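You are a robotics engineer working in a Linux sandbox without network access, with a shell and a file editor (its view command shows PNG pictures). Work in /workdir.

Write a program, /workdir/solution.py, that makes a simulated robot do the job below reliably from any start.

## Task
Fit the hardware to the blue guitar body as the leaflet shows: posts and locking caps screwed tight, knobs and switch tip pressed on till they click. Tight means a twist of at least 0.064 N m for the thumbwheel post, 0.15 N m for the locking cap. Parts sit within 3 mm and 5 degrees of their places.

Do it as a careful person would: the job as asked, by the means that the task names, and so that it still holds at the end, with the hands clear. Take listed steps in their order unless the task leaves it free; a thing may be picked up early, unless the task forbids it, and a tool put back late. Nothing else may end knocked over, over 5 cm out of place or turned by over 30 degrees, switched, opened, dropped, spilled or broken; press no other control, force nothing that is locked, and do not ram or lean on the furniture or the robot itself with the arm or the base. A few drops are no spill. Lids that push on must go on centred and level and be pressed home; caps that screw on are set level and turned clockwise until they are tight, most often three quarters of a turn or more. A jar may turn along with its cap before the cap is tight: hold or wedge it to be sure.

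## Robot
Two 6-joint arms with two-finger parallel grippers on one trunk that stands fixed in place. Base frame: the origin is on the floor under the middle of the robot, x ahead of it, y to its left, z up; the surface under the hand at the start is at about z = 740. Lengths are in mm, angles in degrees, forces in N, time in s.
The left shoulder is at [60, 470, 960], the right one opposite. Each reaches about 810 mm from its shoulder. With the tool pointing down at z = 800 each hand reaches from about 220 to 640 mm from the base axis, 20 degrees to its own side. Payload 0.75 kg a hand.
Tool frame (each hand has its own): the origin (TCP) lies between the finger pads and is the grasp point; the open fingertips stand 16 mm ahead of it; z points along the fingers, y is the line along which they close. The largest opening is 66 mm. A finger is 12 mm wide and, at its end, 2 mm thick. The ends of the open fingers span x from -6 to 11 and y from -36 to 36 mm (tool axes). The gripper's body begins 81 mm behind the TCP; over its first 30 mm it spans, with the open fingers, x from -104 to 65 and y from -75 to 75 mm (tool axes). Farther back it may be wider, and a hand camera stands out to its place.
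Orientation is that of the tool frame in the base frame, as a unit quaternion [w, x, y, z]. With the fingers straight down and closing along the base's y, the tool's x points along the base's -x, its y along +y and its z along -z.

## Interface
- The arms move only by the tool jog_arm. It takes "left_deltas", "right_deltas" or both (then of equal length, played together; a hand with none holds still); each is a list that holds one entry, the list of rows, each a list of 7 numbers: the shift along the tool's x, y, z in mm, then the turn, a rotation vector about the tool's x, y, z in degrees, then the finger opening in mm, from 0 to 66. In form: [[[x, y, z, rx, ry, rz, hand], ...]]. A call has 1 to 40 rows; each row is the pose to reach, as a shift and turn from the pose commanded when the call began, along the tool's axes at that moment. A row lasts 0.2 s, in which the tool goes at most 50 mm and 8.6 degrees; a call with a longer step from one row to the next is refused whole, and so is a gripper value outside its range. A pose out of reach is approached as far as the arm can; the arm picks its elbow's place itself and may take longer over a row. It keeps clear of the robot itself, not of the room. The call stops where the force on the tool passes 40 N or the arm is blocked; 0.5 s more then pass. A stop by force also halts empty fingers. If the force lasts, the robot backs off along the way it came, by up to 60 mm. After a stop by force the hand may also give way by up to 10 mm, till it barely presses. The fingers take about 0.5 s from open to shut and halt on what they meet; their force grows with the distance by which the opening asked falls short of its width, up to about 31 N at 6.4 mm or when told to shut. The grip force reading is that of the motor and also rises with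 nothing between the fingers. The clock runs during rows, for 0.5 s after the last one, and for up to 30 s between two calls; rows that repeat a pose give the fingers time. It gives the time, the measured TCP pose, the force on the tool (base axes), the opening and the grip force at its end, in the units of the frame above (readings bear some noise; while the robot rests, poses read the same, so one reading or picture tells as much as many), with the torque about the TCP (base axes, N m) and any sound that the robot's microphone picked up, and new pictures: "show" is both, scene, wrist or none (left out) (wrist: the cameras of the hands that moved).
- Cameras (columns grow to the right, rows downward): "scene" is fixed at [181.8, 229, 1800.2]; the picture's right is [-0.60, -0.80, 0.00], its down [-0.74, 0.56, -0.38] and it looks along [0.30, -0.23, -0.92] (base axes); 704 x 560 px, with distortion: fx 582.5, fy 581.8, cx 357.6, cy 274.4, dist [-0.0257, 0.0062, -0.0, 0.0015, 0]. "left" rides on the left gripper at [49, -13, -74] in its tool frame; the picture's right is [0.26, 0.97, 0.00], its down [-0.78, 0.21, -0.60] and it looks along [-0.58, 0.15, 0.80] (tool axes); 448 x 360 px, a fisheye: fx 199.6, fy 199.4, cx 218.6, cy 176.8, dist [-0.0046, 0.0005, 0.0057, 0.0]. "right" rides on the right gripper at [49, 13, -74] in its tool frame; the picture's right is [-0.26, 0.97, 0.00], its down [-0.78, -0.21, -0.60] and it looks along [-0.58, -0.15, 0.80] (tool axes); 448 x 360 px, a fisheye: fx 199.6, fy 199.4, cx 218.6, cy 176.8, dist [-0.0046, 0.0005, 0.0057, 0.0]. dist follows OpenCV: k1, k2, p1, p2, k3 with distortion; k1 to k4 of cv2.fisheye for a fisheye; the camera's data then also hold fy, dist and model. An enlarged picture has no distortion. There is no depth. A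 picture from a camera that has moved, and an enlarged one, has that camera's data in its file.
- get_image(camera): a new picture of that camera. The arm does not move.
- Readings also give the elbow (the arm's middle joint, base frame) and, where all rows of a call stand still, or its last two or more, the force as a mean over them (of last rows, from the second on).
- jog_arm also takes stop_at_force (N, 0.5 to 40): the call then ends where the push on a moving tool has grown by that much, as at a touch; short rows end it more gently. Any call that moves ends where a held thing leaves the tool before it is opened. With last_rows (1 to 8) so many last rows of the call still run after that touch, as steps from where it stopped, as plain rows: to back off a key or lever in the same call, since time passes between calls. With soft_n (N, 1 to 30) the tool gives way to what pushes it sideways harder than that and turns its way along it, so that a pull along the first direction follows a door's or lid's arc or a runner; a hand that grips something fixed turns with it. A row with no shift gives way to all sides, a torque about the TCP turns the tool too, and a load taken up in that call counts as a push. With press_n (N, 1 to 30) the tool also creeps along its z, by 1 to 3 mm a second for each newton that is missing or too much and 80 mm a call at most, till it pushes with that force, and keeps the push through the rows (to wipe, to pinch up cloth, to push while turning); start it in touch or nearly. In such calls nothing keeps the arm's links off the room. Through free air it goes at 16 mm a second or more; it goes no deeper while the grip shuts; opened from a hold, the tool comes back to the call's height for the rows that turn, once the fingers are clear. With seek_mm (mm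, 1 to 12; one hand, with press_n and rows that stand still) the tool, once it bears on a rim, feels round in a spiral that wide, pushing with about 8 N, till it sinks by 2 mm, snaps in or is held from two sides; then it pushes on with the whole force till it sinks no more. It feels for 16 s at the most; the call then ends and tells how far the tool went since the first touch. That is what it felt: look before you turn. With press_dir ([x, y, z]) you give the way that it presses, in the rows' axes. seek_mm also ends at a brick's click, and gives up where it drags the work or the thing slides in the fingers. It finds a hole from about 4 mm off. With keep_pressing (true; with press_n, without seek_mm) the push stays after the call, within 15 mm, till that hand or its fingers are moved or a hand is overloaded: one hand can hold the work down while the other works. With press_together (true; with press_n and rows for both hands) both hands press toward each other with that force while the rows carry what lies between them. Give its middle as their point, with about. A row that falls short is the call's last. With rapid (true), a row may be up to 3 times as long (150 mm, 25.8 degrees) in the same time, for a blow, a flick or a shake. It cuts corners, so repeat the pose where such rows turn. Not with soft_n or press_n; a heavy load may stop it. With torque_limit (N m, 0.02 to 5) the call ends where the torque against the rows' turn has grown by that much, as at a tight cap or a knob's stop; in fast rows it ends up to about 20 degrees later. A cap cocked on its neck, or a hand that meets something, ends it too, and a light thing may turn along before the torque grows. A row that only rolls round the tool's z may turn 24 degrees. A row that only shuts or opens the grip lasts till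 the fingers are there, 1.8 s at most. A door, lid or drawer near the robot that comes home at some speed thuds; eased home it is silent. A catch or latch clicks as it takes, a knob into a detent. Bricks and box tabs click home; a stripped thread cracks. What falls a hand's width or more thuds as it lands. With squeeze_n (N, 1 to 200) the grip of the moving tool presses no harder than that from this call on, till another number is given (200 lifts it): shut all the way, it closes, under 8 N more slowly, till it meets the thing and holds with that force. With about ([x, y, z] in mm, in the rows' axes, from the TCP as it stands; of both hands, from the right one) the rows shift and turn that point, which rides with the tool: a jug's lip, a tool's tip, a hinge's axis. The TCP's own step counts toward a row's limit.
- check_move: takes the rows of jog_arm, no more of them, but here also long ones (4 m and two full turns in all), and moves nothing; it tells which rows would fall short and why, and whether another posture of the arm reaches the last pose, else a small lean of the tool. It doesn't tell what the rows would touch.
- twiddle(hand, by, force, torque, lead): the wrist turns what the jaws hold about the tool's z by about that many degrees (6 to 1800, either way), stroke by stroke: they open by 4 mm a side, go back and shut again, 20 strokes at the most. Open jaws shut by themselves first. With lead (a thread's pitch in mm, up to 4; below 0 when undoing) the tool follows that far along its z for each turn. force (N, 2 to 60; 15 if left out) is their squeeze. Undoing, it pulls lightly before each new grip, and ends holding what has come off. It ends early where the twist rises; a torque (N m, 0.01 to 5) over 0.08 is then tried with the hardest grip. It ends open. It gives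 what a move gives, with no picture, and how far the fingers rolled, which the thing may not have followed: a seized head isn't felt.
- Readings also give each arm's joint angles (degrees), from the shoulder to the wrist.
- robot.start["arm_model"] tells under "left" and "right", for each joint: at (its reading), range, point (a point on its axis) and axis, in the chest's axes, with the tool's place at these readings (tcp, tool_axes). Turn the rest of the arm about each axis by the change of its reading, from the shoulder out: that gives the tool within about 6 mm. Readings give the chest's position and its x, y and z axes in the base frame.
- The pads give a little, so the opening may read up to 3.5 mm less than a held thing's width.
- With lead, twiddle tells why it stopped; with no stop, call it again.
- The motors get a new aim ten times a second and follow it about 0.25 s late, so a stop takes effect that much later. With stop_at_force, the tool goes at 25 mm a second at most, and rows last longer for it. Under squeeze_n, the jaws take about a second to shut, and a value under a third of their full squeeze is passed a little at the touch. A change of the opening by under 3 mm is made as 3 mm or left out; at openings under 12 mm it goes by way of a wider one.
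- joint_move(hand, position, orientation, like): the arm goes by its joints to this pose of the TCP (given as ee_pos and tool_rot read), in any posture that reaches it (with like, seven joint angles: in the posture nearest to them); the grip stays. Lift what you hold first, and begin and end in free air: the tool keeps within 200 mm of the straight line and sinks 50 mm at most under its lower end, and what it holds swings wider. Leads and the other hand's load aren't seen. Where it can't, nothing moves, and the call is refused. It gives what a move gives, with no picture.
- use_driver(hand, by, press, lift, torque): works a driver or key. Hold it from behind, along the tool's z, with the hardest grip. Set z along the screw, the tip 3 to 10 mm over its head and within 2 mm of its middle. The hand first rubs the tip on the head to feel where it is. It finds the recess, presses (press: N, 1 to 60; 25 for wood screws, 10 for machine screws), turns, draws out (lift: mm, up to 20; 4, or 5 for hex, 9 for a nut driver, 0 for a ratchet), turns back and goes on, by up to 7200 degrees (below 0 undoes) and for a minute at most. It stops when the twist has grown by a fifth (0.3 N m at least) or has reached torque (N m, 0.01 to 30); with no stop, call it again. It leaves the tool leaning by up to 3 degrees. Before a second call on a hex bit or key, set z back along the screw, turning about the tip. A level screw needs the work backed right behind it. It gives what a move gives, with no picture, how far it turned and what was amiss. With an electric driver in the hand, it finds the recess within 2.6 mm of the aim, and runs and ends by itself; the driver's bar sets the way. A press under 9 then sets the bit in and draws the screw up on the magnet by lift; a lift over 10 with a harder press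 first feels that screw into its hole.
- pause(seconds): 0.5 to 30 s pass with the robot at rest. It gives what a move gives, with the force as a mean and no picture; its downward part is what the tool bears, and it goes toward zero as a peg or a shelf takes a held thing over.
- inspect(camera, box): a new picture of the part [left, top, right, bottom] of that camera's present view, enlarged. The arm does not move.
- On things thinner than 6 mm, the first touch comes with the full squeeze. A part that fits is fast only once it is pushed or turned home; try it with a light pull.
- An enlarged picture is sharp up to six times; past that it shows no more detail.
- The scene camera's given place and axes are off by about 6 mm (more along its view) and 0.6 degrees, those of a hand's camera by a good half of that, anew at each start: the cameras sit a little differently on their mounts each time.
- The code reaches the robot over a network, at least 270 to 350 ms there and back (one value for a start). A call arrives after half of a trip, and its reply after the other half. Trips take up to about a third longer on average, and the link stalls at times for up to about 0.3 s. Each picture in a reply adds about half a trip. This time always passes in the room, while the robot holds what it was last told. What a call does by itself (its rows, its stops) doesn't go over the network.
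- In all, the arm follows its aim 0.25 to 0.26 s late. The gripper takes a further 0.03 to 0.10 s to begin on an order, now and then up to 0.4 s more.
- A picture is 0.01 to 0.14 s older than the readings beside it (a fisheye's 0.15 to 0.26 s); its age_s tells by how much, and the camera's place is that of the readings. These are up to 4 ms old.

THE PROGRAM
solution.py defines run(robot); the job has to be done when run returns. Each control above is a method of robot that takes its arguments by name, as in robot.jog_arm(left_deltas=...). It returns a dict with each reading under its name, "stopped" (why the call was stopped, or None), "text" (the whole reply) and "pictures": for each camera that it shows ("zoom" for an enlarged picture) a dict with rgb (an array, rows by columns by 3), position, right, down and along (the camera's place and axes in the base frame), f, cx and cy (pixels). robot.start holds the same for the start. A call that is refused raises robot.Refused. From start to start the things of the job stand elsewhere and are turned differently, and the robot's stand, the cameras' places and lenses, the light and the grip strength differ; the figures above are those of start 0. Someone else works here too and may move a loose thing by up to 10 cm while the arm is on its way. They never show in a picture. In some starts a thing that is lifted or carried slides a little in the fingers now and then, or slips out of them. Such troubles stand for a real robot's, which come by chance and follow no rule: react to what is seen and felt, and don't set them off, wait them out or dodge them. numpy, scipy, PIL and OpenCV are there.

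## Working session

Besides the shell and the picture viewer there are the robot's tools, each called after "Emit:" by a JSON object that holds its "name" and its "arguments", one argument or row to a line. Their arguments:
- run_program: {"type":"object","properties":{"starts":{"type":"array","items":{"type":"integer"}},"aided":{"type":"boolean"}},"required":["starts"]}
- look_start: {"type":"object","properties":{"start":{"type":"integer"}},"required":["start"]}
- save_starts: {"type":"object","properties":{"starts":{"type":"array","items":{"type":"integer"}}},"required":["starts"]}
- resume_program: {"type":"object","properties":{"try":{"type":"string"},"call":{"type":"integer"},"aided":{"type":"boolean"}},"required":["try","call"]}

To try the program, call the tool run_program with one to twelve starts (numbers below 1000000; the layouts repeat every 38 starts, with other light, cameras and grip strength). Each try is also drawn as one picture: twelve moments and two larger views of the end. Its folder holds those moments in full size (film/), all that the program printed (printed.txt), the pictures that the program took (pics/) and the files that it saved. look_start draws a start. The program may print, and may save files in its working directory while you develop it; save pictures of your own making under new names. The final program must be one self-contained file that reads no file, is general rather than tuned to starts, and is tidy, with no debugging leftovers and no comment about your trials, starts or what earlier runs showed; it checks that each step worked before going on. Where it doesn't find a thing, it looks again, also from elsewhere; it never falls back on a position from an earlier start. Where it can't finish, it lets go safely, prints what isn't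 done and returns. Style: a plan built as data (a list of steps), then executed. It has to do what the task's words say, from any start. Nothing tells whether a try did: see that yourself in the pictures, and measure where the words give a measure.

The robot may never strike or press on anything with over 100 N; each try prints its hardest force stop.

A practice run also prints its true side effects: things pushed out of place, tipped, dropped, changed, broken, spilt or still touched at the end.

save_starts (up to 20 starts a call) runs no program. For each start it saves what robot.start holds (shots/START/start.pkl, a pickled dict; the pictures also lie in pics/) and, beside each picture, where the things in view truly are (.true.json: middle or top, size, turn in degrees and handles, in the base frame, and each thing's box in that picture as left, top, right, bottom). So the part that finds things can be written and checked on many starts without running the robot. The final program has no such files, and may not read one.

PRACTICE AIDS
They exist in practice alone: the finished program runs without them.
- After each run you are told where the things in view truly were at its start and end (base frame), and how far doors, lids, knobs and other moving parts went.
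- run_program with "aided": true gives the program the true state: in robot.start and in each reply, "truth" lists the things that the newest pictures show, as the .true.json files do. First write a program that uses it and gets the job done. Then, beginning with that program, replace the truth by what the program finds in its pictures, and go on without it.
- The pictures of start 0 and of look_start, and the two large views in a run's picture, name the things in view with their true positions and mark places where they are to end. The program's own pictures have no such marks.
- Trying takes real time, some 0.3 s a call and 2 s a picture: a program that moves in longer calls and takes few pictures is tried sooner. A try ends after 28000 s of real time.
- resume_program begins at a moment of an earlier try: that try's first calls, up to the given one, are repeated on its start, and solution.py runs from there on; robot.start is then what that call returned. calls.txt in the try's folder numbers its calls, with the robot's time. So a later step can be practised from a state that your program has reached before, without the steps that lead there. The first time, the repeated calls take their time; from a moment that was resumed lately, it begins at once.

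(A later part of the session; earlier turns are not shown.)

```bash
cd /workdir && cat s/i_plan.py s/j_look.py
```

```text
# ------------------------------------------------------------------ planning

Grasps = namedtuple('Grasps', 'tools widths costs')          # tool poses in the part's frame
Transfer = namedtuple('Transfer', 'hand grasp width opening source target final')
GAP = 3.0            # between a part and each open finger
SET_DOWN_COST = 4.0
SKEWS = list(itertools.product((0, 10, -10, 20, -20, 30, -30), (0, 8, -8, 16, -16)))      # yaw, roll
TILTS = [turn(45 * X), turn(60 * Y)]        # a part that is let go at such a tilt falls upright


def opening_for(width):
    """The opening with which the fingers pass a width. They cannot stop at a narrower one than 12 mm."""
    return np.clip(width + 2 * GAP, 12.4, 66)


@functools.cache
def grasps_of(kind):
    """Every way to pinch a part, with a cost that grows as the pads cover less of it."""
    tools, widths, costs, surface = [], [], [], Shape(kind.pieces, spacing=2).points
    for axis, width, half, low, high, offset, toll in kind.grips:
        up = X if axis[2] else Z
        along, middle = np.cross(axis, up), axis * offset + up * (low + high) / 2
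        face = np.array([a * along + z * up for a in np.arange(-half, half + 0.1) if abs(a) < 12
                         for z in np.arange(low + 0.25, high, 0.5)])
        fingers, covers = gripper_shape(opening_for(width)), []
        for lean, side in itertools.product(np.arange(0, 360, 7.5), (1, -1)):
            ahead = turn(axis * lean) @ -up
            rotation = np.c_[np.cross(side * axis, ahead), side * axis, ahead]
            for depth, shift in itertools.product((-3, -1.5, 0, 1.5, 3, 5), (-2, 0, 2)):
                tips = middle + depth * ahead + shift * rotation[:, 0]
                across, behind = abs((tips - face) @ rotation[:, 0]), (tips - face) @ ahead
                cover = (ramp(behind, 0.3, 2.5) * ramp(behind, 14, 6) * ramp(across, 6.5, 3)).sum()
                tools.append(pose(tips - rotation @ PINCH, rotation))
                clear = not fingers.contains(apply(inverse(tools[-1]), surface), 1.2).any()
                covers.append(clear * cover * (1 - 0.03 * abs(shift)))
        widths += [width] * len(covers)
        shares = np.array(covers) / max(covers)
        costs += [*np.where(shares > 0.3, 2 * (1 - shares) + toll, np.inf)]
    good = np.isfinite(costs)
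    return Grasps(np.array(tools)[good], np.array(widths)[good], np.array(costs)[good])


def lies_round(kind, place):
    """Whether a round part lies on its side."""
    return kind.round and abs(place[2, 2]) < np.cos(np.radians(35))


def alike(kind, place):
    """The poses in which a part lies just as it does in this one."""
    if lies_round(kind, place):
        side = unit(np.cross(Z, place[:3, 2]))
        place = pose(place[:3, 3], np.c_[np.cross(side, place[:3, 2]), side, place[:3, 2]])
    step = 15 if kind.round and not lies_round(kind, place) else 180
    return [place @ pose(rotation=turn(Z * angle)) for angle in range(0, 360, step)]


def nearest_alike(kind, place, other):
    """Of the poses in which a part looks the same, the one nearest to another."""
    relative = place[:3, :3].T @ other[:3, :3]
    angle = np.degrees(np.arctan2(relative[1, 0] - relative[0, 1], relative[0, 0] + relative[1, 1]))
    return place @ pose(rotation=turn(Z * (angle if kind.round else 180 * round(angle / 180))))


class Station:
    """A place where a part lies or could be put, and what each hand's grasps cost there.

    skews: turns by which the fingers may meet the part askew; it gives way as they shut.
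    watched: whether the hand's camera needs a good view of it.
    slack: how much farther than usual the tool may lean.
    """

    def __init__(self, kind, place, hands, grasps, toll=0.0, skews=((0, 0),), watched=False, slack=0):
        middle, rolls = apply(place, kind.middle), lies_round(kind, place)
        axis = 1.75 * Z if rolls else X
        self.places = np.array([moved_about(other @ moved_about(np.eye(4), kind.middle, np.r_[0, 0, 0, axis * roll]),
                                            middle, np.r_[0, 0, 0, Z * yaw])
                                for other in alike(kind, place) for yaw, roll in skews])
        askew = np.resize(np.abs(skews) @ [1 / 15, 0 if rolls else 1 / 6], len(self.places))[:, None]
        self.grasps, self.checked = grasps, False
        self.openings = opening_for(grasps.widths + 6 * np.ceil(askew).clip(0, 2))
        tools = self.places[:, None] @ grasps.tools
        lean = np.degrees(np.arccos(np.clip(-tools[..., 2, 2], -1, 1)))
        self.usable = (lean < 60 + slack) & (abs(tools[..., 2, 1]) < 0.5 + slack / 100)
        self.tools = tools[self.usable]
        self.costs = np.full((len(hands), *lean.shape), np.inf)
        for costs, hand in zip(self.costs, hands):
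            joints, strain = hand.model.strain(self.tools)
            twist = np.nan_to_num(abs(joints[:, [3, 5]])).sum(axis=1)
            slant = np.degrees(np.arccos(unit((self.tools @ hand.model.mount)[:, :3, 3] - place[:3, 3])[:, 2]))
            costs[self.usable] = (toll + strain + (lean[self.usable] / 60) ** 2 + twist / 600
                                  + 0.3 * ramp(slant, 45, 80) + 1.4 * watched * ramp(slant, 25, 80))
        self.costs += askew * (1 if kind.large else 3)

    def check(self, obstacles):
        """Add what the surroundings cost. This is slow, so it is done only for promising stations."""
        openings = self.openings[self.usable]
        reached, added = np.isfinite(self.costs[:, self.usable]).any(axis=0), np.zeros(len(openings))
        for opening in set(openings):
            chosen = np.flatnonzero(reached & (openings == opening))
            for batch in np.array_split(chosen, len(chosen) // 1000 + 1):
                added[batch] = obstacles.tightness(self.tools[batch], opening)
        self.costs[:, self.usable] += added
        self.checked = True
        return self

    def best(self, hand_number=0, grasp_number=0):
        """The part's pose and the fingers' opening that suit a hand and a grasp best."""
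        number = self.costs[hand_number, :, grasp_number].argmin()
        return self.places[number], self.openings[number, grasp_number]


def resting_stations(kind, rests, obstacles, hands, grasps, slack=0):
    """Roomy places to set a part down, on the mat or the body: handy ones for each hand, and some for all."""
    grid = np.mgrid[-170:170:8, -430:430:8].reshape(2, -1).T
    stations = []
    for level, toll in ((MAT, 0), (0, 1.5)):
        bare = (abs(obstacles.relief.heights - level) < 0.01) & ((BODY_FACE.heights == 0) | (level == MAT))
        room = Relief(cv2.distanceTransform(bare.astype(np.uint8), cv2.DIST_L2, 3))
        points = grid[room.at(grid) > 10]
        ranges = np.array([norm(points - hand.model.shoulder[:2, 3], axis=1) for hand in hands])
        for rest in rests:
            for heading in kind.headings(rest, 30):
                outline = apply(kind.resting(rest, heading, np.zeros(2), 0), kind.shape.points[::7])[:, :2]
                spare = room.at(points[:, None] + outline).min(axis=1)
                for reach in [*abs(ranges - 420)] * (level == MAT) + [ranges.max(axis=0)] * 2:
                    costs = np.where(spare > 5, reach / 50 + 4 * ramp(spare, 45, 5), np.inf)
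                    if np.isfinite(costs).any():
                        best = costs.argmin()
                        stations.append(Station(kind, kind.resting(rest, heading, points[best], level), hands, grasps,
                                                toll / 2 + ramp(spare[best], 30, 5), slack=slack))
                        spare[norm(points - points[best], axis=1) < 50] = 0
    return stations


def cheapest_route(source, stops, targets):
    """The stations on the cheapest way from the source to any target, and the first leg's hand and grasp."""
    stations, ends = [source, *stops, *targets], 1 + len(stops)
    costs = np.array([(station.costs.min(axis=1) + station.grasps.costs / 2).ravel() for station in stations])
    remaining = np.full(len(stations), np.inf)
    for _ in range(5):
        remaining[0], remaining[ends:] = np.inf, 0
        onward = costs + remaining[:, None]
        totals = costs + onward.min(axis=0)
        choices = totals.argmin(axis=1)
        remaining, following = totals.min(axis=1) + SET_DOWN_COST, onward.argmin(axis=0)[choices]
    route = [following[0]] if np.isfinite(remaining[0]) else []
    while route and route[-1] < ends and len(route) < 6:
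        route.append(following[route[-1]])
    return [stations[index] for index in route], divmod(choices[0], len(source.grasps.costs))


def first_transfer(source, stops, targets, hands, obstacles, final):
    """The first leg of the cheapest route that the surroundings allow, if there is one."""
    route, leg = cheapest_route(source, stops, targets)
    while unchecked := [station for station in route if not station.checked]:
        for station in unchecked:
            station.check(obstacles)
        route, leg = cheapest_route(source, stops, targets)
    if not route:
        return None
    place, opening = source.best(*leg)
    return Transfer(hands[leg[0]], source.grasps.tools[leg[1]], source.grasps.widths[leg[1]], opening, place,
                    route[0].best(*leg)[0], final and len(route) == 1)


def plan(part, goal, hands, obstacles):
    """The first of the transfers that take a part to its goal, by way of set-downs if need be. None if there are none."""
    kind, grasps = part.kind, grasps_of(part.kind)
    source = Station(kind, part.pose, hands, grasps).check(obstacles)
    if (source.costs.min(axis=1) + grasps.costs).min() > 6:
        source = Station(kind, part.pose, hands, grasps, skews=SKEWS).check(obstacles)
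    target = Station(kind, goal, hands, grasps, watched=True).check(obstacles)
    direct = (source.costs.min(axis=1) + target.costs.min(axis=1) + grasps.costs).min()
    roundabout = direct > source.costs.min() + target.costs.min() + SET_DOWN_COST
    stops = resting_stations(kind, kind.steady_rests, obstacles, hands, grasps) if roundabout else []
    transfer = first_transfer(source, stops, [target], hands, obstacles, True)
    if transfer is None and part.pose[2, 2] < 0.5 and kind.large:
        stops = resting_stations(kind, [part.pose[:3, :3]], obstacles, hands, grasps)
        tilted = resting_stations(kind, TILTS, obstacles, hands, grasps, slack=25)
        transfer = first_transfer(source, stops, tilted, hands, obstacles, False)
    return transfer


def best_stroke(kind, place, hands, obstacles):
    """A hand, and the tool poses along which it turns a round part clockwise about its axis the farthest."""
    grip, leans = kind.grips[0], np.arange(-45, 46, 5)
    grasps = np.array([pose((4 * sine, 0, 0.75 * grip.low + 0.25 * grip.high + 5 * abs(sine)), pointing(0, lean)) @ pose(-PINCH)
                       for lean, sine in zip(leans, np.sin(np.radians(leans)))])
    tools = place @ np.array([pose(rotation=turn(-Z * angle)) for angle in range(0, 360, 5)]) @ grasps[:, None]
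    roomy, choices = obstacles.tightness(tools, opening_for(grip.width)) < 6, []
    for hand in hands:
        joints, strain = hand.model.strain(tools)
        onward = roomy & np.isfinite(strain) & (abs(np.roll(joints, -1, axis=1) - joints) < 20).all(axis=2)
        lengths = np.zeros(onward.shape, int)
        for _ in range(37):
            lengths = onward * (1 + np.roll(lengths, -1, axis=1))
        scores = np.log(lengths + 0.1) - (leans[:, None] / 55) ** 2
        grasp, first = np.unravel_index(scores.argmax(), scores.shape)
        choices.append((scores.max(), hand, np.roll(tools[grasp], -first, axis=0)[:lengths[grasp, first]]))
    _, hand, stroke = max(choices, key=lambda choice: choice[0])
    if len(stroke) < 5:
        raise Trouble('no hand can turn it')
    return hand, stroke


def best_press(point, hands, obstacles, idle):
    """A hand, and the most upright tool pose at which its shut fingertips rest on a point."""
    tools, choices = np.tile(np.eye(4), (len(STANCES), 1, 1)), []
    edges = PINCH - X * 20 * STANCES[:, 2, :1].clip(-0.2, 0.2)
    tools[:, :3, :3], tools[:, :3, 3] = STANCES, point - np.einsum('nij,nj->ni', STANCES, edges)
    costs = obstacles.tightness(tools, 0) + 30 * (1 + STANCES[:, 2, 2])
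    for hand in hands:
        joints, strain = hand.model.strain(tools)
        totals = costs + strain + (hand in idle) + np.nan_to_num(abs(joints - hand.joints)).max(axis=1) / 120
        choices.append((totals.min(), len(choices), hand, tools[totals.argmin()]))
    cost, _, hand, tool = min(choices)
    if np.isinf(cost):
        raise Trouble('no hand can press on it')
    return hand, tool


# ------------------------------------------------------------------- looking

SIGHT = unit((-0.15, 0, 1))        # a line of sight that passes the fingers, in the tool's frame
STANCES = np.array([pointing(heading, lean) for heading in range(0, 360, 15) for lean in range(-42, 60, 10)])
CALIBRATION_POSES = [(60, 150, 0, 0), (70, 95, 80, 10), (20, 110, 150, -25), (90, 135, -75, 15), (30, 95, -140, -30),
                     (150, 110, 0, 35), (120, 185, 0, -20), (10, 85, 20, 40)]     # back, up, heading, lean
SURVEY_POINTS = [(x, y) for y in (335, -345) for x in (-115, 25, 165)]
INNER_POINTS = [(0, 110), (0, -100), (-150, 0), (170, 0), (-130, 170), (170, 170), (-130, -180), (170, -180)]
OUTER_POINTS = [(x, side * y) for side in (1, -1) for x, y in ((280, 230), (280, 410), (90, 490), (-100, 490))]
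HUNTING_GROUNDS = SURVEY_POINTS + INNER_POINTS + OUTER_POINTS
NOOKS = np.array([(0, 0, 12), (0, -88, 12), (0, 70, 12), (0, -157, -10)], float)      # where a survey sees too little


class Lookout:
    """Moves the hands about the bench and looks at it."""

    def __init__(self, robot):
        self.bench, self.hands = Bench(), [Hand(robot, side) for side in SIDES]
        self.bench.platform = 190 + self.hands[0].model.shoulder[0, 3] - 60
        self.out, self.looks = list(self.hands), []

    def idle(self):
        return [hand for hand in self.hands if hand not in self.out]

    def park(self, hand):
        self.out.remove(hand)
        self.carry(hand, hand.model.shoulder @ Hand.HOME)

    def travel(self, hand, tool, **options):
        """Take a hand to a pose. The other hand withdraws first."""
        for other in [other for other in self.out if other is not hand]:
            self.park(other)
        self.out = [hand]
        self.carry(hand, tool, **options)

    def carry(self, hand, tool, **options):
        """Move a hand over the bench; after a stop, higher and more slowly. It opens only where there is room."""
        if options.get('opening', 0) > hand.opening:
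            room = self.bench.obstacles().headroom(hand.tool, options['opening'])
            if room < 3:
                hand.move(*hand.line_to(lifted(hand.tool, min(6 - room, 40))), speed=0.6)
        for speed, margin in ((1, 12), (0.5, 30), (0.3, 60)):
            if hand.move(*self.way(hand, tool, max(hand.width, options.get('opening', 0)), margin), speed=speed, **options):
                return
        raise Trouble(f'the {hand.side} arm is held up on its way')

    def way(self, hand, tool, opening, margin):
        """Joint waypoints on the lowest level at which the gripper and its load pass over everything."""
        obstacles, start, goal = self.bench.obstacles(), hand.tool, hand.within_reach(tool)
        load = apply(hand.hold.seat, hand.hold.kind.shape.points[::12]) if hand.hold else np.zeros((0, 3))
        for level in np.r_[-100, np.arange(-20, 260, 20)]:
            ends = [hand.within_reach(raised(end, max(level - end[2, 3], 0))) for end in (start, tool)]
            between = np.linspace(*ends, int(abs(ends[1] - ends[0]).max() / 1.5) + 2) + hand.model.bend(goal)
            tools = hand.model.shoulder @ np.array([forward(joints) for joints in between])
            away = np.min([norm(tools[:, :2, 3] - end[:2, 3], axis=1) + 60 * norm(tools[:, :3, :2] - end[:3, :2], axis=(1, 2))
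                           for end in (start, tool)], axis=0) > 6
            if (obstacles.headroom(tools[away], opening, load) > margin).all():
                break
        return [joints for joints, end in zip(ends, (start, tool)) if level > end[2, 3]] + [goal]

    def prepare(self):
        """Calibrate both hands, find the leaflet and take stock of the parts."""
        left, right = self.hands
        views = self.calibrate(right)
        left.model.errors[left.model.SHIFT] = right.model.errors[right.model.SHIFT]
        views += self.calibrate(left)
        self.bench.platform = 130 + left.model.shoulder[0, 3]
        leaflet, score = find_leaflet(views)
        if score > 0.6:
            self.bench.leaflet, self.bench.leaflet_width = leaflet, 1
        for point in SURVEY_POINTS:
            self.survey(point)

    def calibrate(self, hand):
        """Learn where the hand truly is from pictures of the body and of its own fingers."""
        model, views = hand.model, []
        for back, height, heading, lean in CALIBRATION_POSES:
            outward = unit(-model.shoulder[:3, 3] * [1, 1, 0])
            tool = pose(Z * height - outward * back, pointing(bearing(outward) - heading * SIDES[hand.side], lean))
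            joints = hand.within_reach(tool)
            if (joints < JOINT_RANGE[0]).any() or (joints > JOINT_RANGE[1]).any():
                continue
            self.travel(hand, tool, show='wrist', opening=66)
            view, place = hand.view_of(hand.reply['pictures'][hand.side], []), np.eye(4)
            if len(views) < 3:
                view.use(blueness(view.rgb) * 100)
                place = fit([view], BODY, find_body(view)[0], [30, 30, 10, 5, 5, 5], 30).pose
                view.use(view.rgb)
            found = fit([view], BODY, place, [30, 30, 10, 5, 5, 5], 8)
            if found.score > 0.45 and found.seen > 25:
                model.note(view.joints, inverse(view.camera) @ found.pose, model.weigh(found, view.eye, model.PLAY))
                model.solve()
                views.append(view)
        if len(views) < 5:
            raise Trouble(f'the {hand.side} camera does not find the guitar body')
        self.find_fingers(hand)
        for view in views:
            view.camera, view.screens = model.camera(view.joints), [(gripper_shape(66), model.tool(view.joints), 3)]
        hand.tint = tint_of(views)
        for view in views:
            view.tint = hand.tint
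        return views

    def find_fingers(self, hand):
        hand.grip(24)
        view = hand.zoom(apply(hand.tool, ball(PINCH - 8 * Z, 24)), detail=10)
        view.camera, view.screens = hand.model.mount, []
        spread = np.diag([0.1, 0.1, 0.6, 0.15, 0.15, 0.4]) ** 2
        spread[:3, :3] += hand.model.covariance[hand.model.MOUNT, hand.model.MOUNT][:3, :3]
        found = fit([view], fingertips(hand.width), np.eye(4), 4 * spread, 20)
        if found.score > 0.4:
            play = np.r_[0.1, 0.1, 0.6, 0.3, 0.3, 0.5]
            hand.model.note(None, inverse(view.camera) @ found.pose, hand.model.weigh(found, view.eye, play))
            hand.model.solve()

    def look_at(self, point, distance, slant):
        """Bring a hand to where it sees a point, from another direction than in earlier looks."""
        obstacles, choices, sights = self.bench.obstacles(), [], STANCES @ SIGHT
        stale = sum(4 * ramp(norm(sights - sight, axis=1), 0.7, 0.2) for at, sight in self.looks if norm(at - point) < 60)
        for hand, further in itertools.product(self.hands, (1, 1.3, 1.7)):
            tools, eyes = np.tile(np.eye(4), (len(STANCES), 1, 1)), point - distance * further * sights
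            tools[:, :3, :3], tools[:, :3, 3] = STANCES, eyes - STANCES @ hand.model.mount[:3, 3]
            joints, costs = hand.model.strain(tools)
            costs += (abs(np.degrees(np.arccos(-sights[:, 2])) - slant) / 20 + 4 * (further - 1) + 2 * (hand not in self.out)
                      + np.nan_to_num(abs(joints - hand.joints)).max(axis=1) / 60 + 5 * ~obstacles.in_sight(eyes, point))
            costs = np.where(obstacles.headroom(tools, 66) > 12, costs + stale, np.inf)
            choices.append((costs.min(), len(choices), hand, tools[costs.argmin()]))
        cost, _, hand, tool = min(choices)
        if np.isinf(cost):
            raise Trouble('no camera can get near')
        self.travel(hand, tool, opening=66)
        self.looks.append((point, tool[:3, :3] @ SIGHT))
        return hand

    def picture(self, hand, point, radius, kind=None):
        """A classified view of a point's surroundings from where the hand is, for all parts or for one kind."""
        view = hand.zoom(ball(point, radius), [(LEAFLET_SHAPE, self.bench.leaflet, 8)])
        if kind is None:
            classify(view, self.bench.solids())
        else:
            single_out(view, kind, self.bench.solids(lambda part: kind.shares_hue(part.kind)))
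        return view

    def survey(self, point):
        """Look over the surroundings of a point, and take note of the parts that were not known. Gives the view."""
        point = np.array([*point[:2], GROUND.at(point)], float)
        hand = self.look_at(point, 250, 22)
        wide = self.picture(hand, point, 135)
        tried = [middle_of(part) for part in self.bench.loose if not part.kind.large]
        hide(wide, self.bench.solids(), 4)
        large = find_parts([wide], large=True)
        self.bench.note(large)
        for part in large:
            with contextlib.suppress(Trouble):
                self.look_again(hand, part)
        while spots := [spot for pixel, size, _, whole in patches(wide) for spot in [wide.on_level(pixel, MAT + 5)]
                        if (whole or size < 30) and size < 60 and all(norm(spot - other) > 12 for other in tried)
                        and angle_between(wide.eye - spot, Z) < 50]:
            tried.append(spots[0])
            self.bench.note(find_parts([self.picture(hand, spots[0], 40), wide], large=False))
        return wide

    def look_again(self, hand, part):
        """Bring what is known of a loose part up to date. Gives it as it lies now, and the view.

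        The better it was seen before, the better another pose has to match to take its place.
        """
        kind, middle = part.kind, middle_of(part)
        self.bench.forget(part)
        view = self.picture(hand, middle, kind.radius + 18, kind if part.studied else None)
        if part.studied:
            found = fit([view], kind.shape, part.pose, [1.5, 1.5, 1, 2, 2, 3], reach_for(kind, part.pose, view))
            best = rated(kind, found, [view])._replace(studied=True)
        else:
            same = refine(kind, part.pose, [view])
            other = best_of(search(rival, [view], view.project(middle), 10) for rival in KINDS if kind.resembles(rival))
            best = other if other.score > max(same.score, (same.score + part.score) / 2) + 0.06 else same
        seen = best.score > (0.3 if part.studied else 0.45)
        self.bench.note([best] * int(seen))
        if not seen or best.kind is not kind:
            raise Trouble('it is not where it was')
        return best, view

    def study(self, kind, point, reach):
        """Look closely, from two sides, for a part in any pose; it may lie on or against something.

        Takes note of the best match of that kind or of one like it, and gives it if it is good.
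        """
        hand = self.look_at(point, 125 + 1.5 * kind.radius, 10)
        first = self.picture(hand, point, kind.radius + reach, kind)
        guesses = loose_guesses(kind, first, point, reach)
        if not guesses or guesses[0].score < 0.35:
            return None
        point = middle_of(guesses[0])
        views = [first, self.picture(self.look_at(point, 125 + 1.5 * kind.radius, 35), point, kind.radius + 25, kind)]
        own = triangulated(guesses, views)
        others = [triangulated(loose_guesses(rival, first, middle_of(own), 8), views) for rival in kind.rivals()]
        best = best_of([own, *filter(None, others)])
        if best.score < 0.47:
            return None
        self.bench.note([best])
        return best

    def suspects(self, kind, view, point):
        """What may yet be a part of a kind around a surveyed point: weak matches, doubtful rivals and nooks."""
        weak = [match_patch(kind, [view], *patch[:3]) for patch in patches(view)]
        weak = sorted([part for part in weak if part.score > 0.3], key=lambda part: -part.score)[:2]
        doubtful = [part for part in self.bench.loose if part.kind in kind.rivals() and part.score < 0.62]
        nooks = [Found(kind, pose(nook - kind.middle), 0) for nook in NOOKS]
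        return weak + [part for part in doubtful + nooks if norm(middle_of(part)[:2] - point[:2]) < 105]

    def hunt(self, kind, points, afresh=False):
        """Look around one point after another until one more part of a kind is known, and studied.

        afresh: whether to forget first what was thought to lie there.
        """
        known, tried = self.bench.of_kind(kind), []
        for point in np.array(points, float):
            self.bench.loose = [part for part in self.bench.loose if not afresh or norm(middle_of(part)[:2] - point[:2]) > 70]
            with contextlib.suppress(Trouble):
                view = self.survey(point)
                new = [part for part in self.bench.of_kind(kind) if not any(part is other for other in known)]
                for suspect in new + [part for part in self.suspects(kind, view, point)
                                      if all(norm(middle_of(part) - other) > 12 for other in tried)]:
                    tried.append(middle_of(suspect))
                    self.bench.forget(suspect)
                    if not self.study(kind, tried[-1], 22 if suspect.score else 50):
                        self.bench.note([suspect] * int(suspect.score > 0.55 or suspect.kind is not kind))
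                    if len(self.bench.of_kind(kind)) > len(known):
                        return
```

```bash
cd /workdir && grep -n "STEP 6" runs/014_start1/dev.txt; awk '/STEP 6/,/STEP 13/' runs/014_start1/dev.txt | cut -c1-220 | head -80; grep -E "found (guitar )?bridge|again bridge" runs/014_start1/dev.txt | head
```

```text
290:[403 1018] STEP 6 bridge at (0, 44) known bcckkksssssstt
[403 1018] STEP 6 bridge at (0, 44) known bcckkksssssstt
[403 1018] plan bridge [ 144.7 -272.6  -38. ] t0 h145 sc0.80 w 16.0 right via bridge [-138.   -62.   -38.1] t0 h-90 sc0.80 lean 15 15 tips [-0.78  0.    3.1 ] open 22.0
[406 1028]   again bridge [ 142.6 -269.6  -38.3] t0 h145 sc0.79 [-2.08  2.99 -0.24]
[408 1033]   settle [-0.   -0.09  0.07] -> [-0.   -0.09  0.07] [-0.18  0.06  0.04] 0 calls
[411 1036]   measure [ 0.52 -0.12  0.35  1.81  0.28 -0.2 ] sc 0.64 last 0.38 y 0.57 w 15.4
[414 1046]   sink 4.8 [-137.81  -63.25  -41.29] -> [-137.81  -63.38  -41.8 ] F [-0.4, -0.7, 1.9]
[416 1048]   again bridge [-137.6  -62.8  -37.1] t2 h-91 sc0.77 [ 0.36  0.53 -1.24]
[416 1048] plan bridge [-137.6  -62.8  -37.1] t2 h-91 sc0.77 w 16.0 left final lean -22 -23 tips [1.15 0.   3.23] open 22.0
[419 1058]   again bridge [-138.1  -63.8  -37.8] t2 h-91 sc0.63 [-0.5  -1.02 -0.7 ]
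[425 1070]   settle [ 3.98 -2.29  9.39] -> [ 4.31 -3.42  8.75] [-0.32  0.34  0.04] 4 calls
[427 1080] PRINT bridge at (0, 44): the fingers did not get hold of it; looking again
[428 1082] SOUND heard: thud
[433 1094]   study bridge [-217.62 -186.08  -47.18] 22 -> None ['bridge 0.40>0.08', 'tailpiece 0.49>0.16']
[435 1101]   hunted bridge 0
[443 1119]   study bridge [-217.22 -343.81  -47.14] 22 -> None 
[448 1127]   study bridge [ 0.  0. 12.] 50 -> None 
[452 1140]   study bridge [  0. -88.  12.] 50 -> None ['bridge 0.45>0.13', 'tailpiece 0.37>0.07']
[454 1148]   study bridge [   0. -157.  -10.] 50 -> None 
[459 1160]   study bridge [ 0. 70. 12.] 50 -> None 
[507 1262]   hunted bridge 0
[514 1277]   study bridge [-216.18 -114.89  -47.1 ] 22 -> None ['bridge 0.40>0.23', 'tailpiece 0.43>0.22']
[520 1292]   study bridge [ 0.  0. 12.] 50 -> None 
[522 1300]   study bridge [  0. -88.  12.] 50 -> None 
[524 1307]   study bridge [   0. -157.  -10.] 50 -> None 
[529 1320]   study bridge [ 0. 70. 12.] 50 -> None 
[537 1332]   found knob [-166.7 -347.6  -35.5] t0 h-1 sc0.64
[537 1332]   found switch tip [-143.8 -312.2  -39.3] t86 h161 sc0.62
[538 1332]   found knob [ -51.5 -349.3  -35.5] t0 h-1 sc0.77
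[553 1368]   found saddle [-100.5  298.3  -37.1] t0 h35 sc0.79
[554 1368]   found saddle [-111.8  402.7  -37. ] t0 h102 sc0.67
[557 1378]   found tailpiece [ 118.8 -360.8  -37.8] t0 h28 sc0.83
[558 1378]   again tailpiece [ 118.7 -361.1  -37.7] t0 h28 sc0.80 [-0.1  -0.33  0.16]
[563 1385]   found locking cap [ -76.9 -426.3  -38.1] t0 h-0 sc0.68
[569 1393]   found saddle [ 62.1 348.7 -37.1] t0 h131 sc0.69
[578 1419]   found saddle [120.8 338.2 -37. ] t0 h-3 sc0.77
[591 1453]   hunted bridge 0
[591 1453] PRINT FAILED 6 no bridge is to be seen
[591 1453] STEP 13 tailpiece at (0, 92) known cckkksssssstt
[52 134]   found bridge [ 144.6 -272.4  -38.1] t0 h145 sc0.79
[53 134]   again bridge [ 144.7 -272.6  -38. ] t0 h145 sc0.80 [ 0.14 -0.11  0.06]
[406 1028]   again bridge [ 142.6 -269.6  -38.3] t0 h145 sc0.79 [-2.08  2.99 -0.24]
[416 1048]   again bridge [-137.6  -62.8  -37.1] t2 h-91 sc0.77 [ 0.36  0.53 -1.24]
[419 1058]   again bridge [-138.1  -63.8  -37.8] t2 h-91 sc0.63 [-0.5  -1.02 -0.7 ]
```

```bash
cd /workdir && cat s/g_hand.py s/h_bench.py; cat sh.py; cat st.py; cat tb.py
```

```text
# ---------------------------------------------------------------------- hands

PINCH = np.array([3.4, 0.5, 14.75])        # the middle between the fingertips, in the tool's frame
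FINGER_SECTIONS = np.array([(16, -1.8, 8.5, 0, 2), (-9, -9.2, 17.2, 1.7, 12.8), (-34, -19, 24.5, 3, 22),
                            (-75, -30, 30, 3, 45)])      # z, then the spans in x and y
FINGER = np.array([(x, y, z - 16 + PINCH[2]) for z in (16, 13, 10, 6, 1, -4, -10, -17, -25, -34, -50, -70)
                   for section in [[np.interp(-z, -FINGER_SECTIONS[:, 0], side) for side in FINGER_SECTIONS.T]]
                   for x in np.linspace(*section[1:3], 3 if z > 8 else 5) for y in section[3:]])
HOUSING = np.array([(x, y, z) for x in (-42, -6, 30) for y in range(-75, 76, 25) for z in (-72, -103)]
                   + [(x, y, z) for x, z in ((-70, -100), (-100, -92), (-118, -118), (-76, -140)) for y in (-21, 0, 21)]
                   + [(x, y, z) for x, z in ((47, -67), (63, -80), (60, -105)) for y in (-26, -9, 9, 26)]
                   + [(x, y, z) for x in (-35, 35) for y in (-42, 42) for z in (-140, -185, -230)], float)


def finger_points(opening):
    """Points on both fingers, in the tool's frame."""
    return np.vstack([(FINGER + Y * opening / 2) * [1, side, 1] + Y * PINCH[1] for side in (1, -1)])


def gripper_shape(opening):
    points = finger_points(opening).reshape(2, -1, 3)
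    return Shape([*points, block(45, 90, -110, -75, (-10, 0))], spacing=50)


def fingertips(opening):
    """The ends of the fingers as their camera sees them."""
    end = np.array([(-1.8, 0, 0), (8.5, 0, 0), (-1.3, 2, 0), (8, 2, 0),
                    (-9.2, 1.7, -25), (17.2, 1.7, -25), (-9.2, 12.8, -25), (13, 12.8, -25)]) + Y * opening / 2
    shape = Shape([end * [1, side, 1] + PINCH * [0, 1, 1] for side in (1, -1)], spacing=1.5)
    shape.sharp &= shape.points[:, 2] > PINCH[2] - 24.5
    return shape


def pointing(heading, lean):
    """A tool's turn: fingers down and their camera toward the heading's back, then leaned toward the heading."""
    return turn(Z * heading) @ turn(Y * (180 - lean))


def lifted(tool, rise):
    """A tool pose drawn up so that the open fingers slide past what is between them."""
    return pose(unit(Z - tool[2, 1] * tool[:3, 1]) * rise) @ tool


def paced(waypoints, speed=1.0):
    """Joint angles a row apart along straight joint moves through the waypoints, eased in and out."""
    dense = np.vstack([waypoints[:1]] + [np.linspace(a, b, int(abs(b - a).max() / 3) + 2)[1:]
                                         for a, b in zip(waypoints, waypoints[1:])])
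    tools = [forward(joints) for joints in dense]
    steps = [max(norm(change[:3]) / 42, norm(change[3:]) / 7.5, 1e-6) for change in map(change_to, tools[1:], tools)]
    progress = np.r_[0, np.cumsum(steps)] / speed
    count = int(progress[-1] + min(2.2, 0.9 + 3 * np.sqrt(progress[-1])))
    pace = np.minimum(np.minimum(np.arange(count) + 1, np.arange(count, 0, -1)), 2.5) if count else np.ones(1)
    return np.array([np.interp(np.cumsum(pace) / pace.sum() * progress[-1], progress, angles) for angles in dense.T]).T


class Hand:
    """One arm with its gripper and camera. It leads each joint by that joint's sag and friction."""

    HOME = pose((250, 0, 60), pointing(0, 0))
    STIFFNESS = np.radians([110, 265, 250, 65, 100, 30])     # N m for a degree

    def __init__(self, robot, side):
        sign = SIDES[side]
        self.robot, self.side, self.fold = robot, side, np.array([sign, 1, 1, sign, 1, sign])
        self.base = np.array([60, -470 * sign, 960])
        self.model = Calibration(side, pose(self.base - (490, -70, 793)))
        self.lead = np.array([[0, 0, -0.1, 0, -0.1, 0], [0.1, 0.8, 0.38, 0.16, 0.16, 0.16]]).T     # sag, friction
        self.doubt = np.array([np.diag([0.2, 0.3 * friction]) ** 2 for friction in self.lead[:, 1]])
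        self.opening, self.hold, self.clicked = 66.0, None, False
        self.tint, self.lens_shifts = 0.0, []
        self.lens = View(robot.start['pictures'][side], np.eye(4))
        self.read(robot.start)
        self.aim = None

    def read(self, reply):
        """Take in a reply's readings. The joint angles are rounded, so the tool's pose refines them."""
        self.reply = reply
        joints = np.array(reply[f'{self.side}_joint angles'])[[0, 1, 3, 4, 5, 6]] * self.fold
        tool = pose(reply[f'{self.side}_ee_pos'] - self.base,
                    Rotation.from_quat(np.roll(reply[f'{self.side}_tool_rot'], -1)).as_matrix())
        self.joints = joints + np.linalg.lstsq(np.vstack([jacobian(joints), 1.4 * np.eye(6)]),
                                               np.r_[change_to(tool, forward(joints)), np.zeros(6)], rcond=None)[0]
        self.width = reply[f'{self.side}_grip_width']
        self.clicked |= 'snap' in reply['text'] or 'click' in reply['text']
        if self.side in reply.get('pictures', {}):
            read_camera = self.camera_in(reply['pictures'][self.side]) @ inverse(MOUNTS[self.side])
            self.lens_shifts.append(read_camera[:3, 3] - forward(self.joints)[:3, 3])

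    @property
    def tool(self):
        return self.model.tool(self.joints)

    def camera_in(self, picture):
        u, _, vt = np.linalg.svd(np.array([picture['right'], picture['down'], picture['along']]).T)
        return pose(picture['position'] - self.base, u @ vt)

    def view_of(self, picture, screens):
        """A view from this hand's camera; the picture's data also tell where the arm was."""
        read_tool = pose(-np.median(self.lens_shifts, axis=0)) @ self.camera_in(picture) @ inverse(MOUNTS[self.side])
        self.joints = backward(read_tool)
        fingers = gripper_shape(self.width), self.tool, 0.5 if self.opening < self.width else 2
        view = View(picture, self.model.camera(self.joints), [fingers, *screens], self.tint)
        view.joints, view.tool = self.joints, self.tool
        return view

    def zoom(self, points, screens=(), detail=4):
        """An enlarged view that takes in the points, with at most so many pixels to the millimetre."""
        self.lens.camera = self.model.camera(self.joints)
        pixels = self.lens.project(points)
        half = np.clip(np.ptp(pixels, axis=0).max() / 2, 30, 150)
        middle = np.clip((pixels.min(axis=0) + pixels.max(axis=0)) / 2, half, self.lens.size - half)
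        box = [int(round(value)) for value in (*(middle - half), *(middle + half))]
        picture = self.robot.inspect(camera=self.side, box=box)['pictures']['zoom']
        depth = max(apply(inverse(self.lens.camera), points)[:, 2].mean(), 60)
        return self.view_of(shrunk(picture, detail * depth / picture['f']), screens)

    def resume(self):
        """Tell the arm its pose outright, since rows count from the pose that it was last told."""
        self.aim = self.joints + self.offset(self.joints, 0)
        tool = forward(self.aim)
        with contextlib.suppress(self.robot.Refused):
            self.read(self.robot.joint_move(
                hand=self.side, position=(tool[:3, 3] + self.base).tolist(),
                orientation=np.roll(Rotation.from_matrix(tool[:3, :3]).as_quat(), 1).tolist()))

    def offset(self, joints, sense):
        """How far the aim has to lead the joints while they move in the given senses."""
        return self.lead[:, 0] - Y[[0, 1, 0, 0, 0, 0]] * 0.15 * (weight_on(joints)[1] - 6.5) + sense * self.lead[:, 1]

    def send(self, aims, opening=None, **options):
        """Give the motors a row for each aim. Tells whether the rows ran to their end."""
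        self.opening = self.opening if opening is None else float(np.clip(opening, 0, 66))
        tools = [forward(self.aim)]
        for last, aim in zip([self.aim, *aims], aims):
            change = change_to(forward(aim), tools[-1])
            count = int(max(norm(change[:3]) / 48, norm(change[3:]) / 8.3)) + 1
            tools += [forward(between) for between in np.linspace(last, aim, count + 1)[1:]]
        for first in range(0, len(tools) - 1, 40):
            steps = inverse(tools[first]) @ np.array(tools[first + 1:first + 41])
            rows = [[*step[:3, 3].tolist(), *turn_of(step).tolist(), self.opening] for step in steps]
            extra = {name: value for name, value in options.items() if name != 'show' or first + 41 >= len(tools)}
            try:
                self.read(self.robot.jog_arm(**{f'{self.side}_deltas': [rows]}, **extra))
            except self.robot.Refused as refusal:
                self.aim = None
                raise Trouble(f'a move was refused ({refusal})') from refusal
            if stopped := self.reply['stopped']:
                break
        self.aim = aims[-1]
        if stopped:
            self.resume()
        if self.hold and self.width < max(self.hold.width - 3, self.hold.width / 2):
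            self.hold = None
            raise Trouble('it slipped out of the fingers')
        return not stopped

    def move(self, *waypoints, speed=1.0, free=True, grip=None, **options):
        """Go through joint waypoints, after a grip if one is given. Tells whether the arm got there.

        What a move in free air falls short by teaches the lead.
        """
        if self.aim is None:
            self.resume()
        start, goal = self.joints, waypoints[-1]
        aims, marks, sense = [], start, np.zeros(6)
        if grip is not None:
            aims, options['opening'] = [self.aim], grip
        for joints in paced(np.array([start, *waypoints]), speed):
            moving = abs(joints - marks) > 0.02
            sense, marks = np.where(moving, np.sign(joints - marks), sense), np.where(moving, joints, marks)
            aims.append(joints + self.offset(joints, sense))
        if not self.send(aims + aims[-1:] * 2 + [goal + self.offset(goal, 0)], **options):
            return False
        if free and abs(goal - self.joints).max() > 4:
            self.resume()
            return False
        if free:
            self.learn(goal - self.joints, sense, goal - start)
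        return True

    def learn(self, shortfall, sense, travel):
        for joint in np.flatnonzero(sense):
            doubt, part = self.doubt[joint], np.array([1, sense[joint]])
            doubt += np.diag([0.02 + 0.002 * abs(travel[joint]), 0.003 + 0.0005 * abs(travel[joint])]) ** 2
            gain = doubt @ part / (part @ doubt @ part + 0.06 ** 2)
            self.lead[joint] += gain * np.clip(shortfall[joint], -0.6, 0.6)
            doubt -= np.outer(gain, part @ doubt)

    def grip(self, opening, **options):
        """Open or shut the fingers where they are."""
        return self.send([self.aim], opening, **options)

    def line_to(self, tool, step=12):
        """The joint waypoints of a straight move."""
        start = self.tool
        change = change_to(tool, start)
        count = int(norm(change[:3]) / step) + 1
        return [self.within_reach(moved(start, change * (k + 1) / count)) for k in range(count)]

    def within_reach(self, tool):
        """The joints for a tool pose, drawn in toward the shoulder if the arm is too short for it."""
        for _ in range(100):
            if span_of(inverse(self.model.shoulder) @ tool) < LONGEST_SPAN + 6:
                break
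            tool = pose(2 * unit(self.model.shoulder[:3, 3] - apply(tool, -LINKS[5])) * [1, 1, 0]) @ tool
        return self.model.joints(tool)

    def rates(self, point):
        """How a point of the tool's frame shifts, and the tool turns, for a degree of each joint."""
        rates = jacobian(self.joints + self.model.bend(self.joints))
        rates[:3] += np.radians(np.cross(rates[3:].T, self.tool[:3, :3] @ point)).T
        return rates

    def dip(self, point):
        """The way that a point of the tool's frame goes for each millimetre that the shoulder alone lowers it."""
        way = self.rates(point)[:3, 1]
        return way / -way[2]

    def settle(self, tool, point=PINCH, within=(0.8, 0.8, 1.5), tries=4):
        """Bring a point of the tool's frame to where it is at a tool pose, moving as few of the big joints as may be.

        within: the tolerances across the way that the shoulder lowers the point, along it, and in the heading.
        """
        across, along, heading = within
        weights = np.diag(1 / np.array([across, across, along, 1.5, 1.5, heading]))
        weights[:2, 2] = self.dip(point)[:2] / across
        for attempt in range(tries + 1):
            error = weights @ np.r_[apply(tool, point) - apply(self.tool, point), change_to(tool, self.tool)[3:]]
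            if (abs(error) < 1).all() or attempt == tries:
                return (abs(error) < 2).all()
            rates = weights @ self.rates(point)
            for joints in ([3, 4, 5], [1, 3, 4, 5], [0, 3, 4, 5], [0, 1, 3, 4, 5], list(range(6))):
                step = np.zeros(6)
                step[joints] = np.linalg.lstsq(rates[:, joints], error, rcond=None)[0]
                if (abs(error - rates @ step) < 0.7).all():
                    break
            self.move(self.joints + step)

    def sink(self, depth, point):
        """Lower a point of the tool's frame by the shoulder alone, so that no other joint slips."""
        return self.move(self.joints + Y[[0, 1, 0, 0, 0, 0]] * depth / -self.rates(point)[2, 1], free=False)

    def push(self, forces, point, joints):
        """Lean on the joints' springs, from these angles, so that a point of the tool's frame pushes straight down."""
        bends = np.degrees(self.rates(point)[2] / -1000) / self.STIFFNESS
        rest = joints + self.offset(joints, np.clip(bends * 200, -1, 1))
        return self.send([rest + bends * force for force in forces])

    def bear_down(self, forces, point, travel):
        """Push straight down harder and harder, until there is a click or the point gives way too far."""
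        start, force, joints = self.tool, 3, self.joints
        for harder in forces:
            if not self.push([*np.linspace(force, harder, 4), harder, harder], point, joints):
                return
            force, way = harder, apply(self.tool, point) - apply(start, point)
            joints = self.within_reach(raised(start, way[2]))
            if self.clicked or norm(way[:2]) > 4 or -way[2] > travel:
                break
        self.push(np.linspace(force, 0, 4), point, joints)


class Bench:
    """What is known of the things on the bench."""

    def __init__(self):
        self.loose, self.fitted = [], []
        self.leaflet, self.leaflet_width = pose((190, 0, 0)), 1.8
        self.platform = -240

    def screens(self, without=None):
        """What may hide the body's landmarks from a camera."""
        return [(part.kind.screen, part.pose, 1) for part in self.fitted if part.kind.shape is not without]

    def note(self, parts):
        """Add loose parts, in place of those that were thought to lie there."""
        def displaces(part, other):
            if part.kind.resembles(other.kind):
                return norm(middle_of(other) - middle_of(part)) < 7
            back = inverse(part.pose)
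            return other.kind.radius < part.kind.radius and part.kind.screen.hides(
                apply(back, [middle_of(other)]), apply(back, middle_of(other) - 99 * Z), 1)[0]

        for part in parts:
            self.loose = [other for other in self.loose if not displaces(part, other)] + [part]

    def mate(self, part=None):
        """Note the one part that is on its place but not yet fitted, or that there is none."""
        self.loose = [other for other in self.loose if not other.mated] + [part] * (part is not None)
        return part

    def of_kind(self, kind):
        return [part for part in self.loose if part.kind is kind]

    def forget(self, part):
        self.loose = [other for other in self.loose if other is not part]

    def solids(self, heeded=lambda part: True):
        return FITTINGS + [apply(part.pose, piece) for part in self.loose + self.fitted if heeded(part)
                           for piece in part.kind.pieces]

    def obstacles(self, without=None):
        relief = Relief(GROUND.heights)
        for solid in self.solids(lambda part: part is not without):
            relief.add(solid)
        for back in range(-4, 145, 4):
            half = 212 * self.leaflet_width + 6
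            relief.add(apply(self.leaflet, oblong(90, half, TABLE + 1.8 * (back + 8), (back + 90, 0))))
        relief.add(oblong(200, 700, 45, (self.platform - 200, 0)))
        relief.add(oblong(700, 50, 600, (0, WALL - 50)))
        return Obstacles(relief)


class Obstacles:
    """Tells how much room a gripper has."""

    def __init__(self, relief):
        self.relief, self.near, self.wary, self.wide = relief, *(relief.widened(margin) for margin in (1, 3, 9))

    def clearance(self, relief, tools, points):
        points = np.swapaxes(tools[..., :3, :3].astype(np.float32) @ points.T.astype(np.float32)
                             + tools[..., :3, 3:].astype(np.float32), -1, -2)
        return (points[..., 2] - relief.at(points)).min(axis=-1)

    def tightness(self, tools, opening):
        """How tight it is around the gripper at each pose; infinite if it touches something."""
        fingers = finger_points(opening)
        least = np.minimum(self.clearance(self.near, tools, fingers), self.clearance(self.wide, tools, HOUSING) - 3)
        costs = 0.6 * ramp(least, 2, 0.4) + (self.clearance(self.wary, tools, fingers) < 0) + (least < 0.4) * (6 - 2 * least)
        return np.where(least > -1.5, costs, np.inf)

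    def headroom(self, tools, opening, load=np.zeros((0, 3))):
        """How high the gripper and its load are over everything near them."""
        return self.clearance(self.wide, tools, np.vstack([finger_points(opening)[::2], HOUSING, load]))

    def in_sight(self, eyes, point):
        """Whether nothing rises into the lines from a point to the eyes."""
        lines = point + unit(eyes - point)[..., None, :] * np.geomspace(22, 250, 24)[:, None]
        return (lines[..., 2] > self.wary.at(lines)).all(axis=-1)
"""sh.py RUN call call ... : show pictures of calls"""
from d import *
def pics_of(run):
    C=[l.split() for l in open(f'/workdir/runs/{run}/calls.txt')]
    Z_=sorted(glob.glob(f'/workdir/runs/{run}/pics/*_zoom.png'),key=lambda f:int(f.split('/')[-1].split('_')[0]))
    return dict(zip([int(c[0]) for c in C if c[3]=='inspect'],Z_))
if __name__=='__main__':
    P=pics_of(sys.argv[1]); ims=[]; want=[]
    for a in sys.argv[2:]: want+=[n for n in P if int(a.split('-')[0])<=n<=int(a.split('-')[-1])]
    for n in want:
        im=cv2.resize(np.array(Image.open(P[n]).convert('RGB')),(300,300),interpolation=cv2.INTER_AREA); cv2.putText(im,str(n),(3,14),0,.5,(255,255,0),1); ims.append(im)
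    save('a',tile(ims,min(5,len(ims)))); print(len(ims))
from off import *
run,a,b=sys.argv[1],int(sys.argv[2]),int(sys.argv[3])
for n,name,k,r in stream(f'runs/{run}/log.pkl'):
    if a<=n<=b and name!='inspect':
        side='left' if 'left_deltas' in k or k.get('hand')=='left' else 'right'
        rows=k.get(side+'_deltas',[[[0]*7]])[0]
        print(n,'%.0f'%r['time'],name[:3],side[0],len(rows),'g%.0f'%rows[-1][6],{x:y for x,y in k.items() if x in('torque_limit','squeeze_n')},'w',r[side+'_grip_width'],'ff',r[side+'_finger_force'],'F',r[side+'_ft_force'],'T',r[side+'_ft_torque'],'p',r[side+'_ee_pos'],(r['stopped'] or '')[11:50])
from off import *
import re
for run in sys.argv[1:]:
    last=None; out=[]; txt=open(f'runs/{run}/dev.txt').read(); steps=[(int(m[1]),m[2]) for m in re.finditer(r'\[(\d+) \d+\] STEP (\d+)',txt)]
    begin=min([a for a,s in steps if int(s)>=4]+[9999]); s0=int(run.split('start')[1]); name=None
    for n,_,k,r in stream(f'runs/{run}/log.pkl'):
        if n<begin: continue
        for t in r.get('truth') or []:
            if 'humbucker' in t['name'] and 788<t['centre'][2]<792 and name in (None,t['name']):
                p=np.r_[t['centre'][:2],t['yaw']]; name=t['name']
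                if last is None: first=p; last=p
                if abs(p-last).max()>1.9: out.append('%d(s%s):%s'%(n,([s for a,s in steps if a<=n] or ['-'])[-1],','.join('%g'%x for x in (p-first).round(1)))); last=p
    print(run,first if last is not None else None,*out, 'end',p-first if last is not None else '')
```

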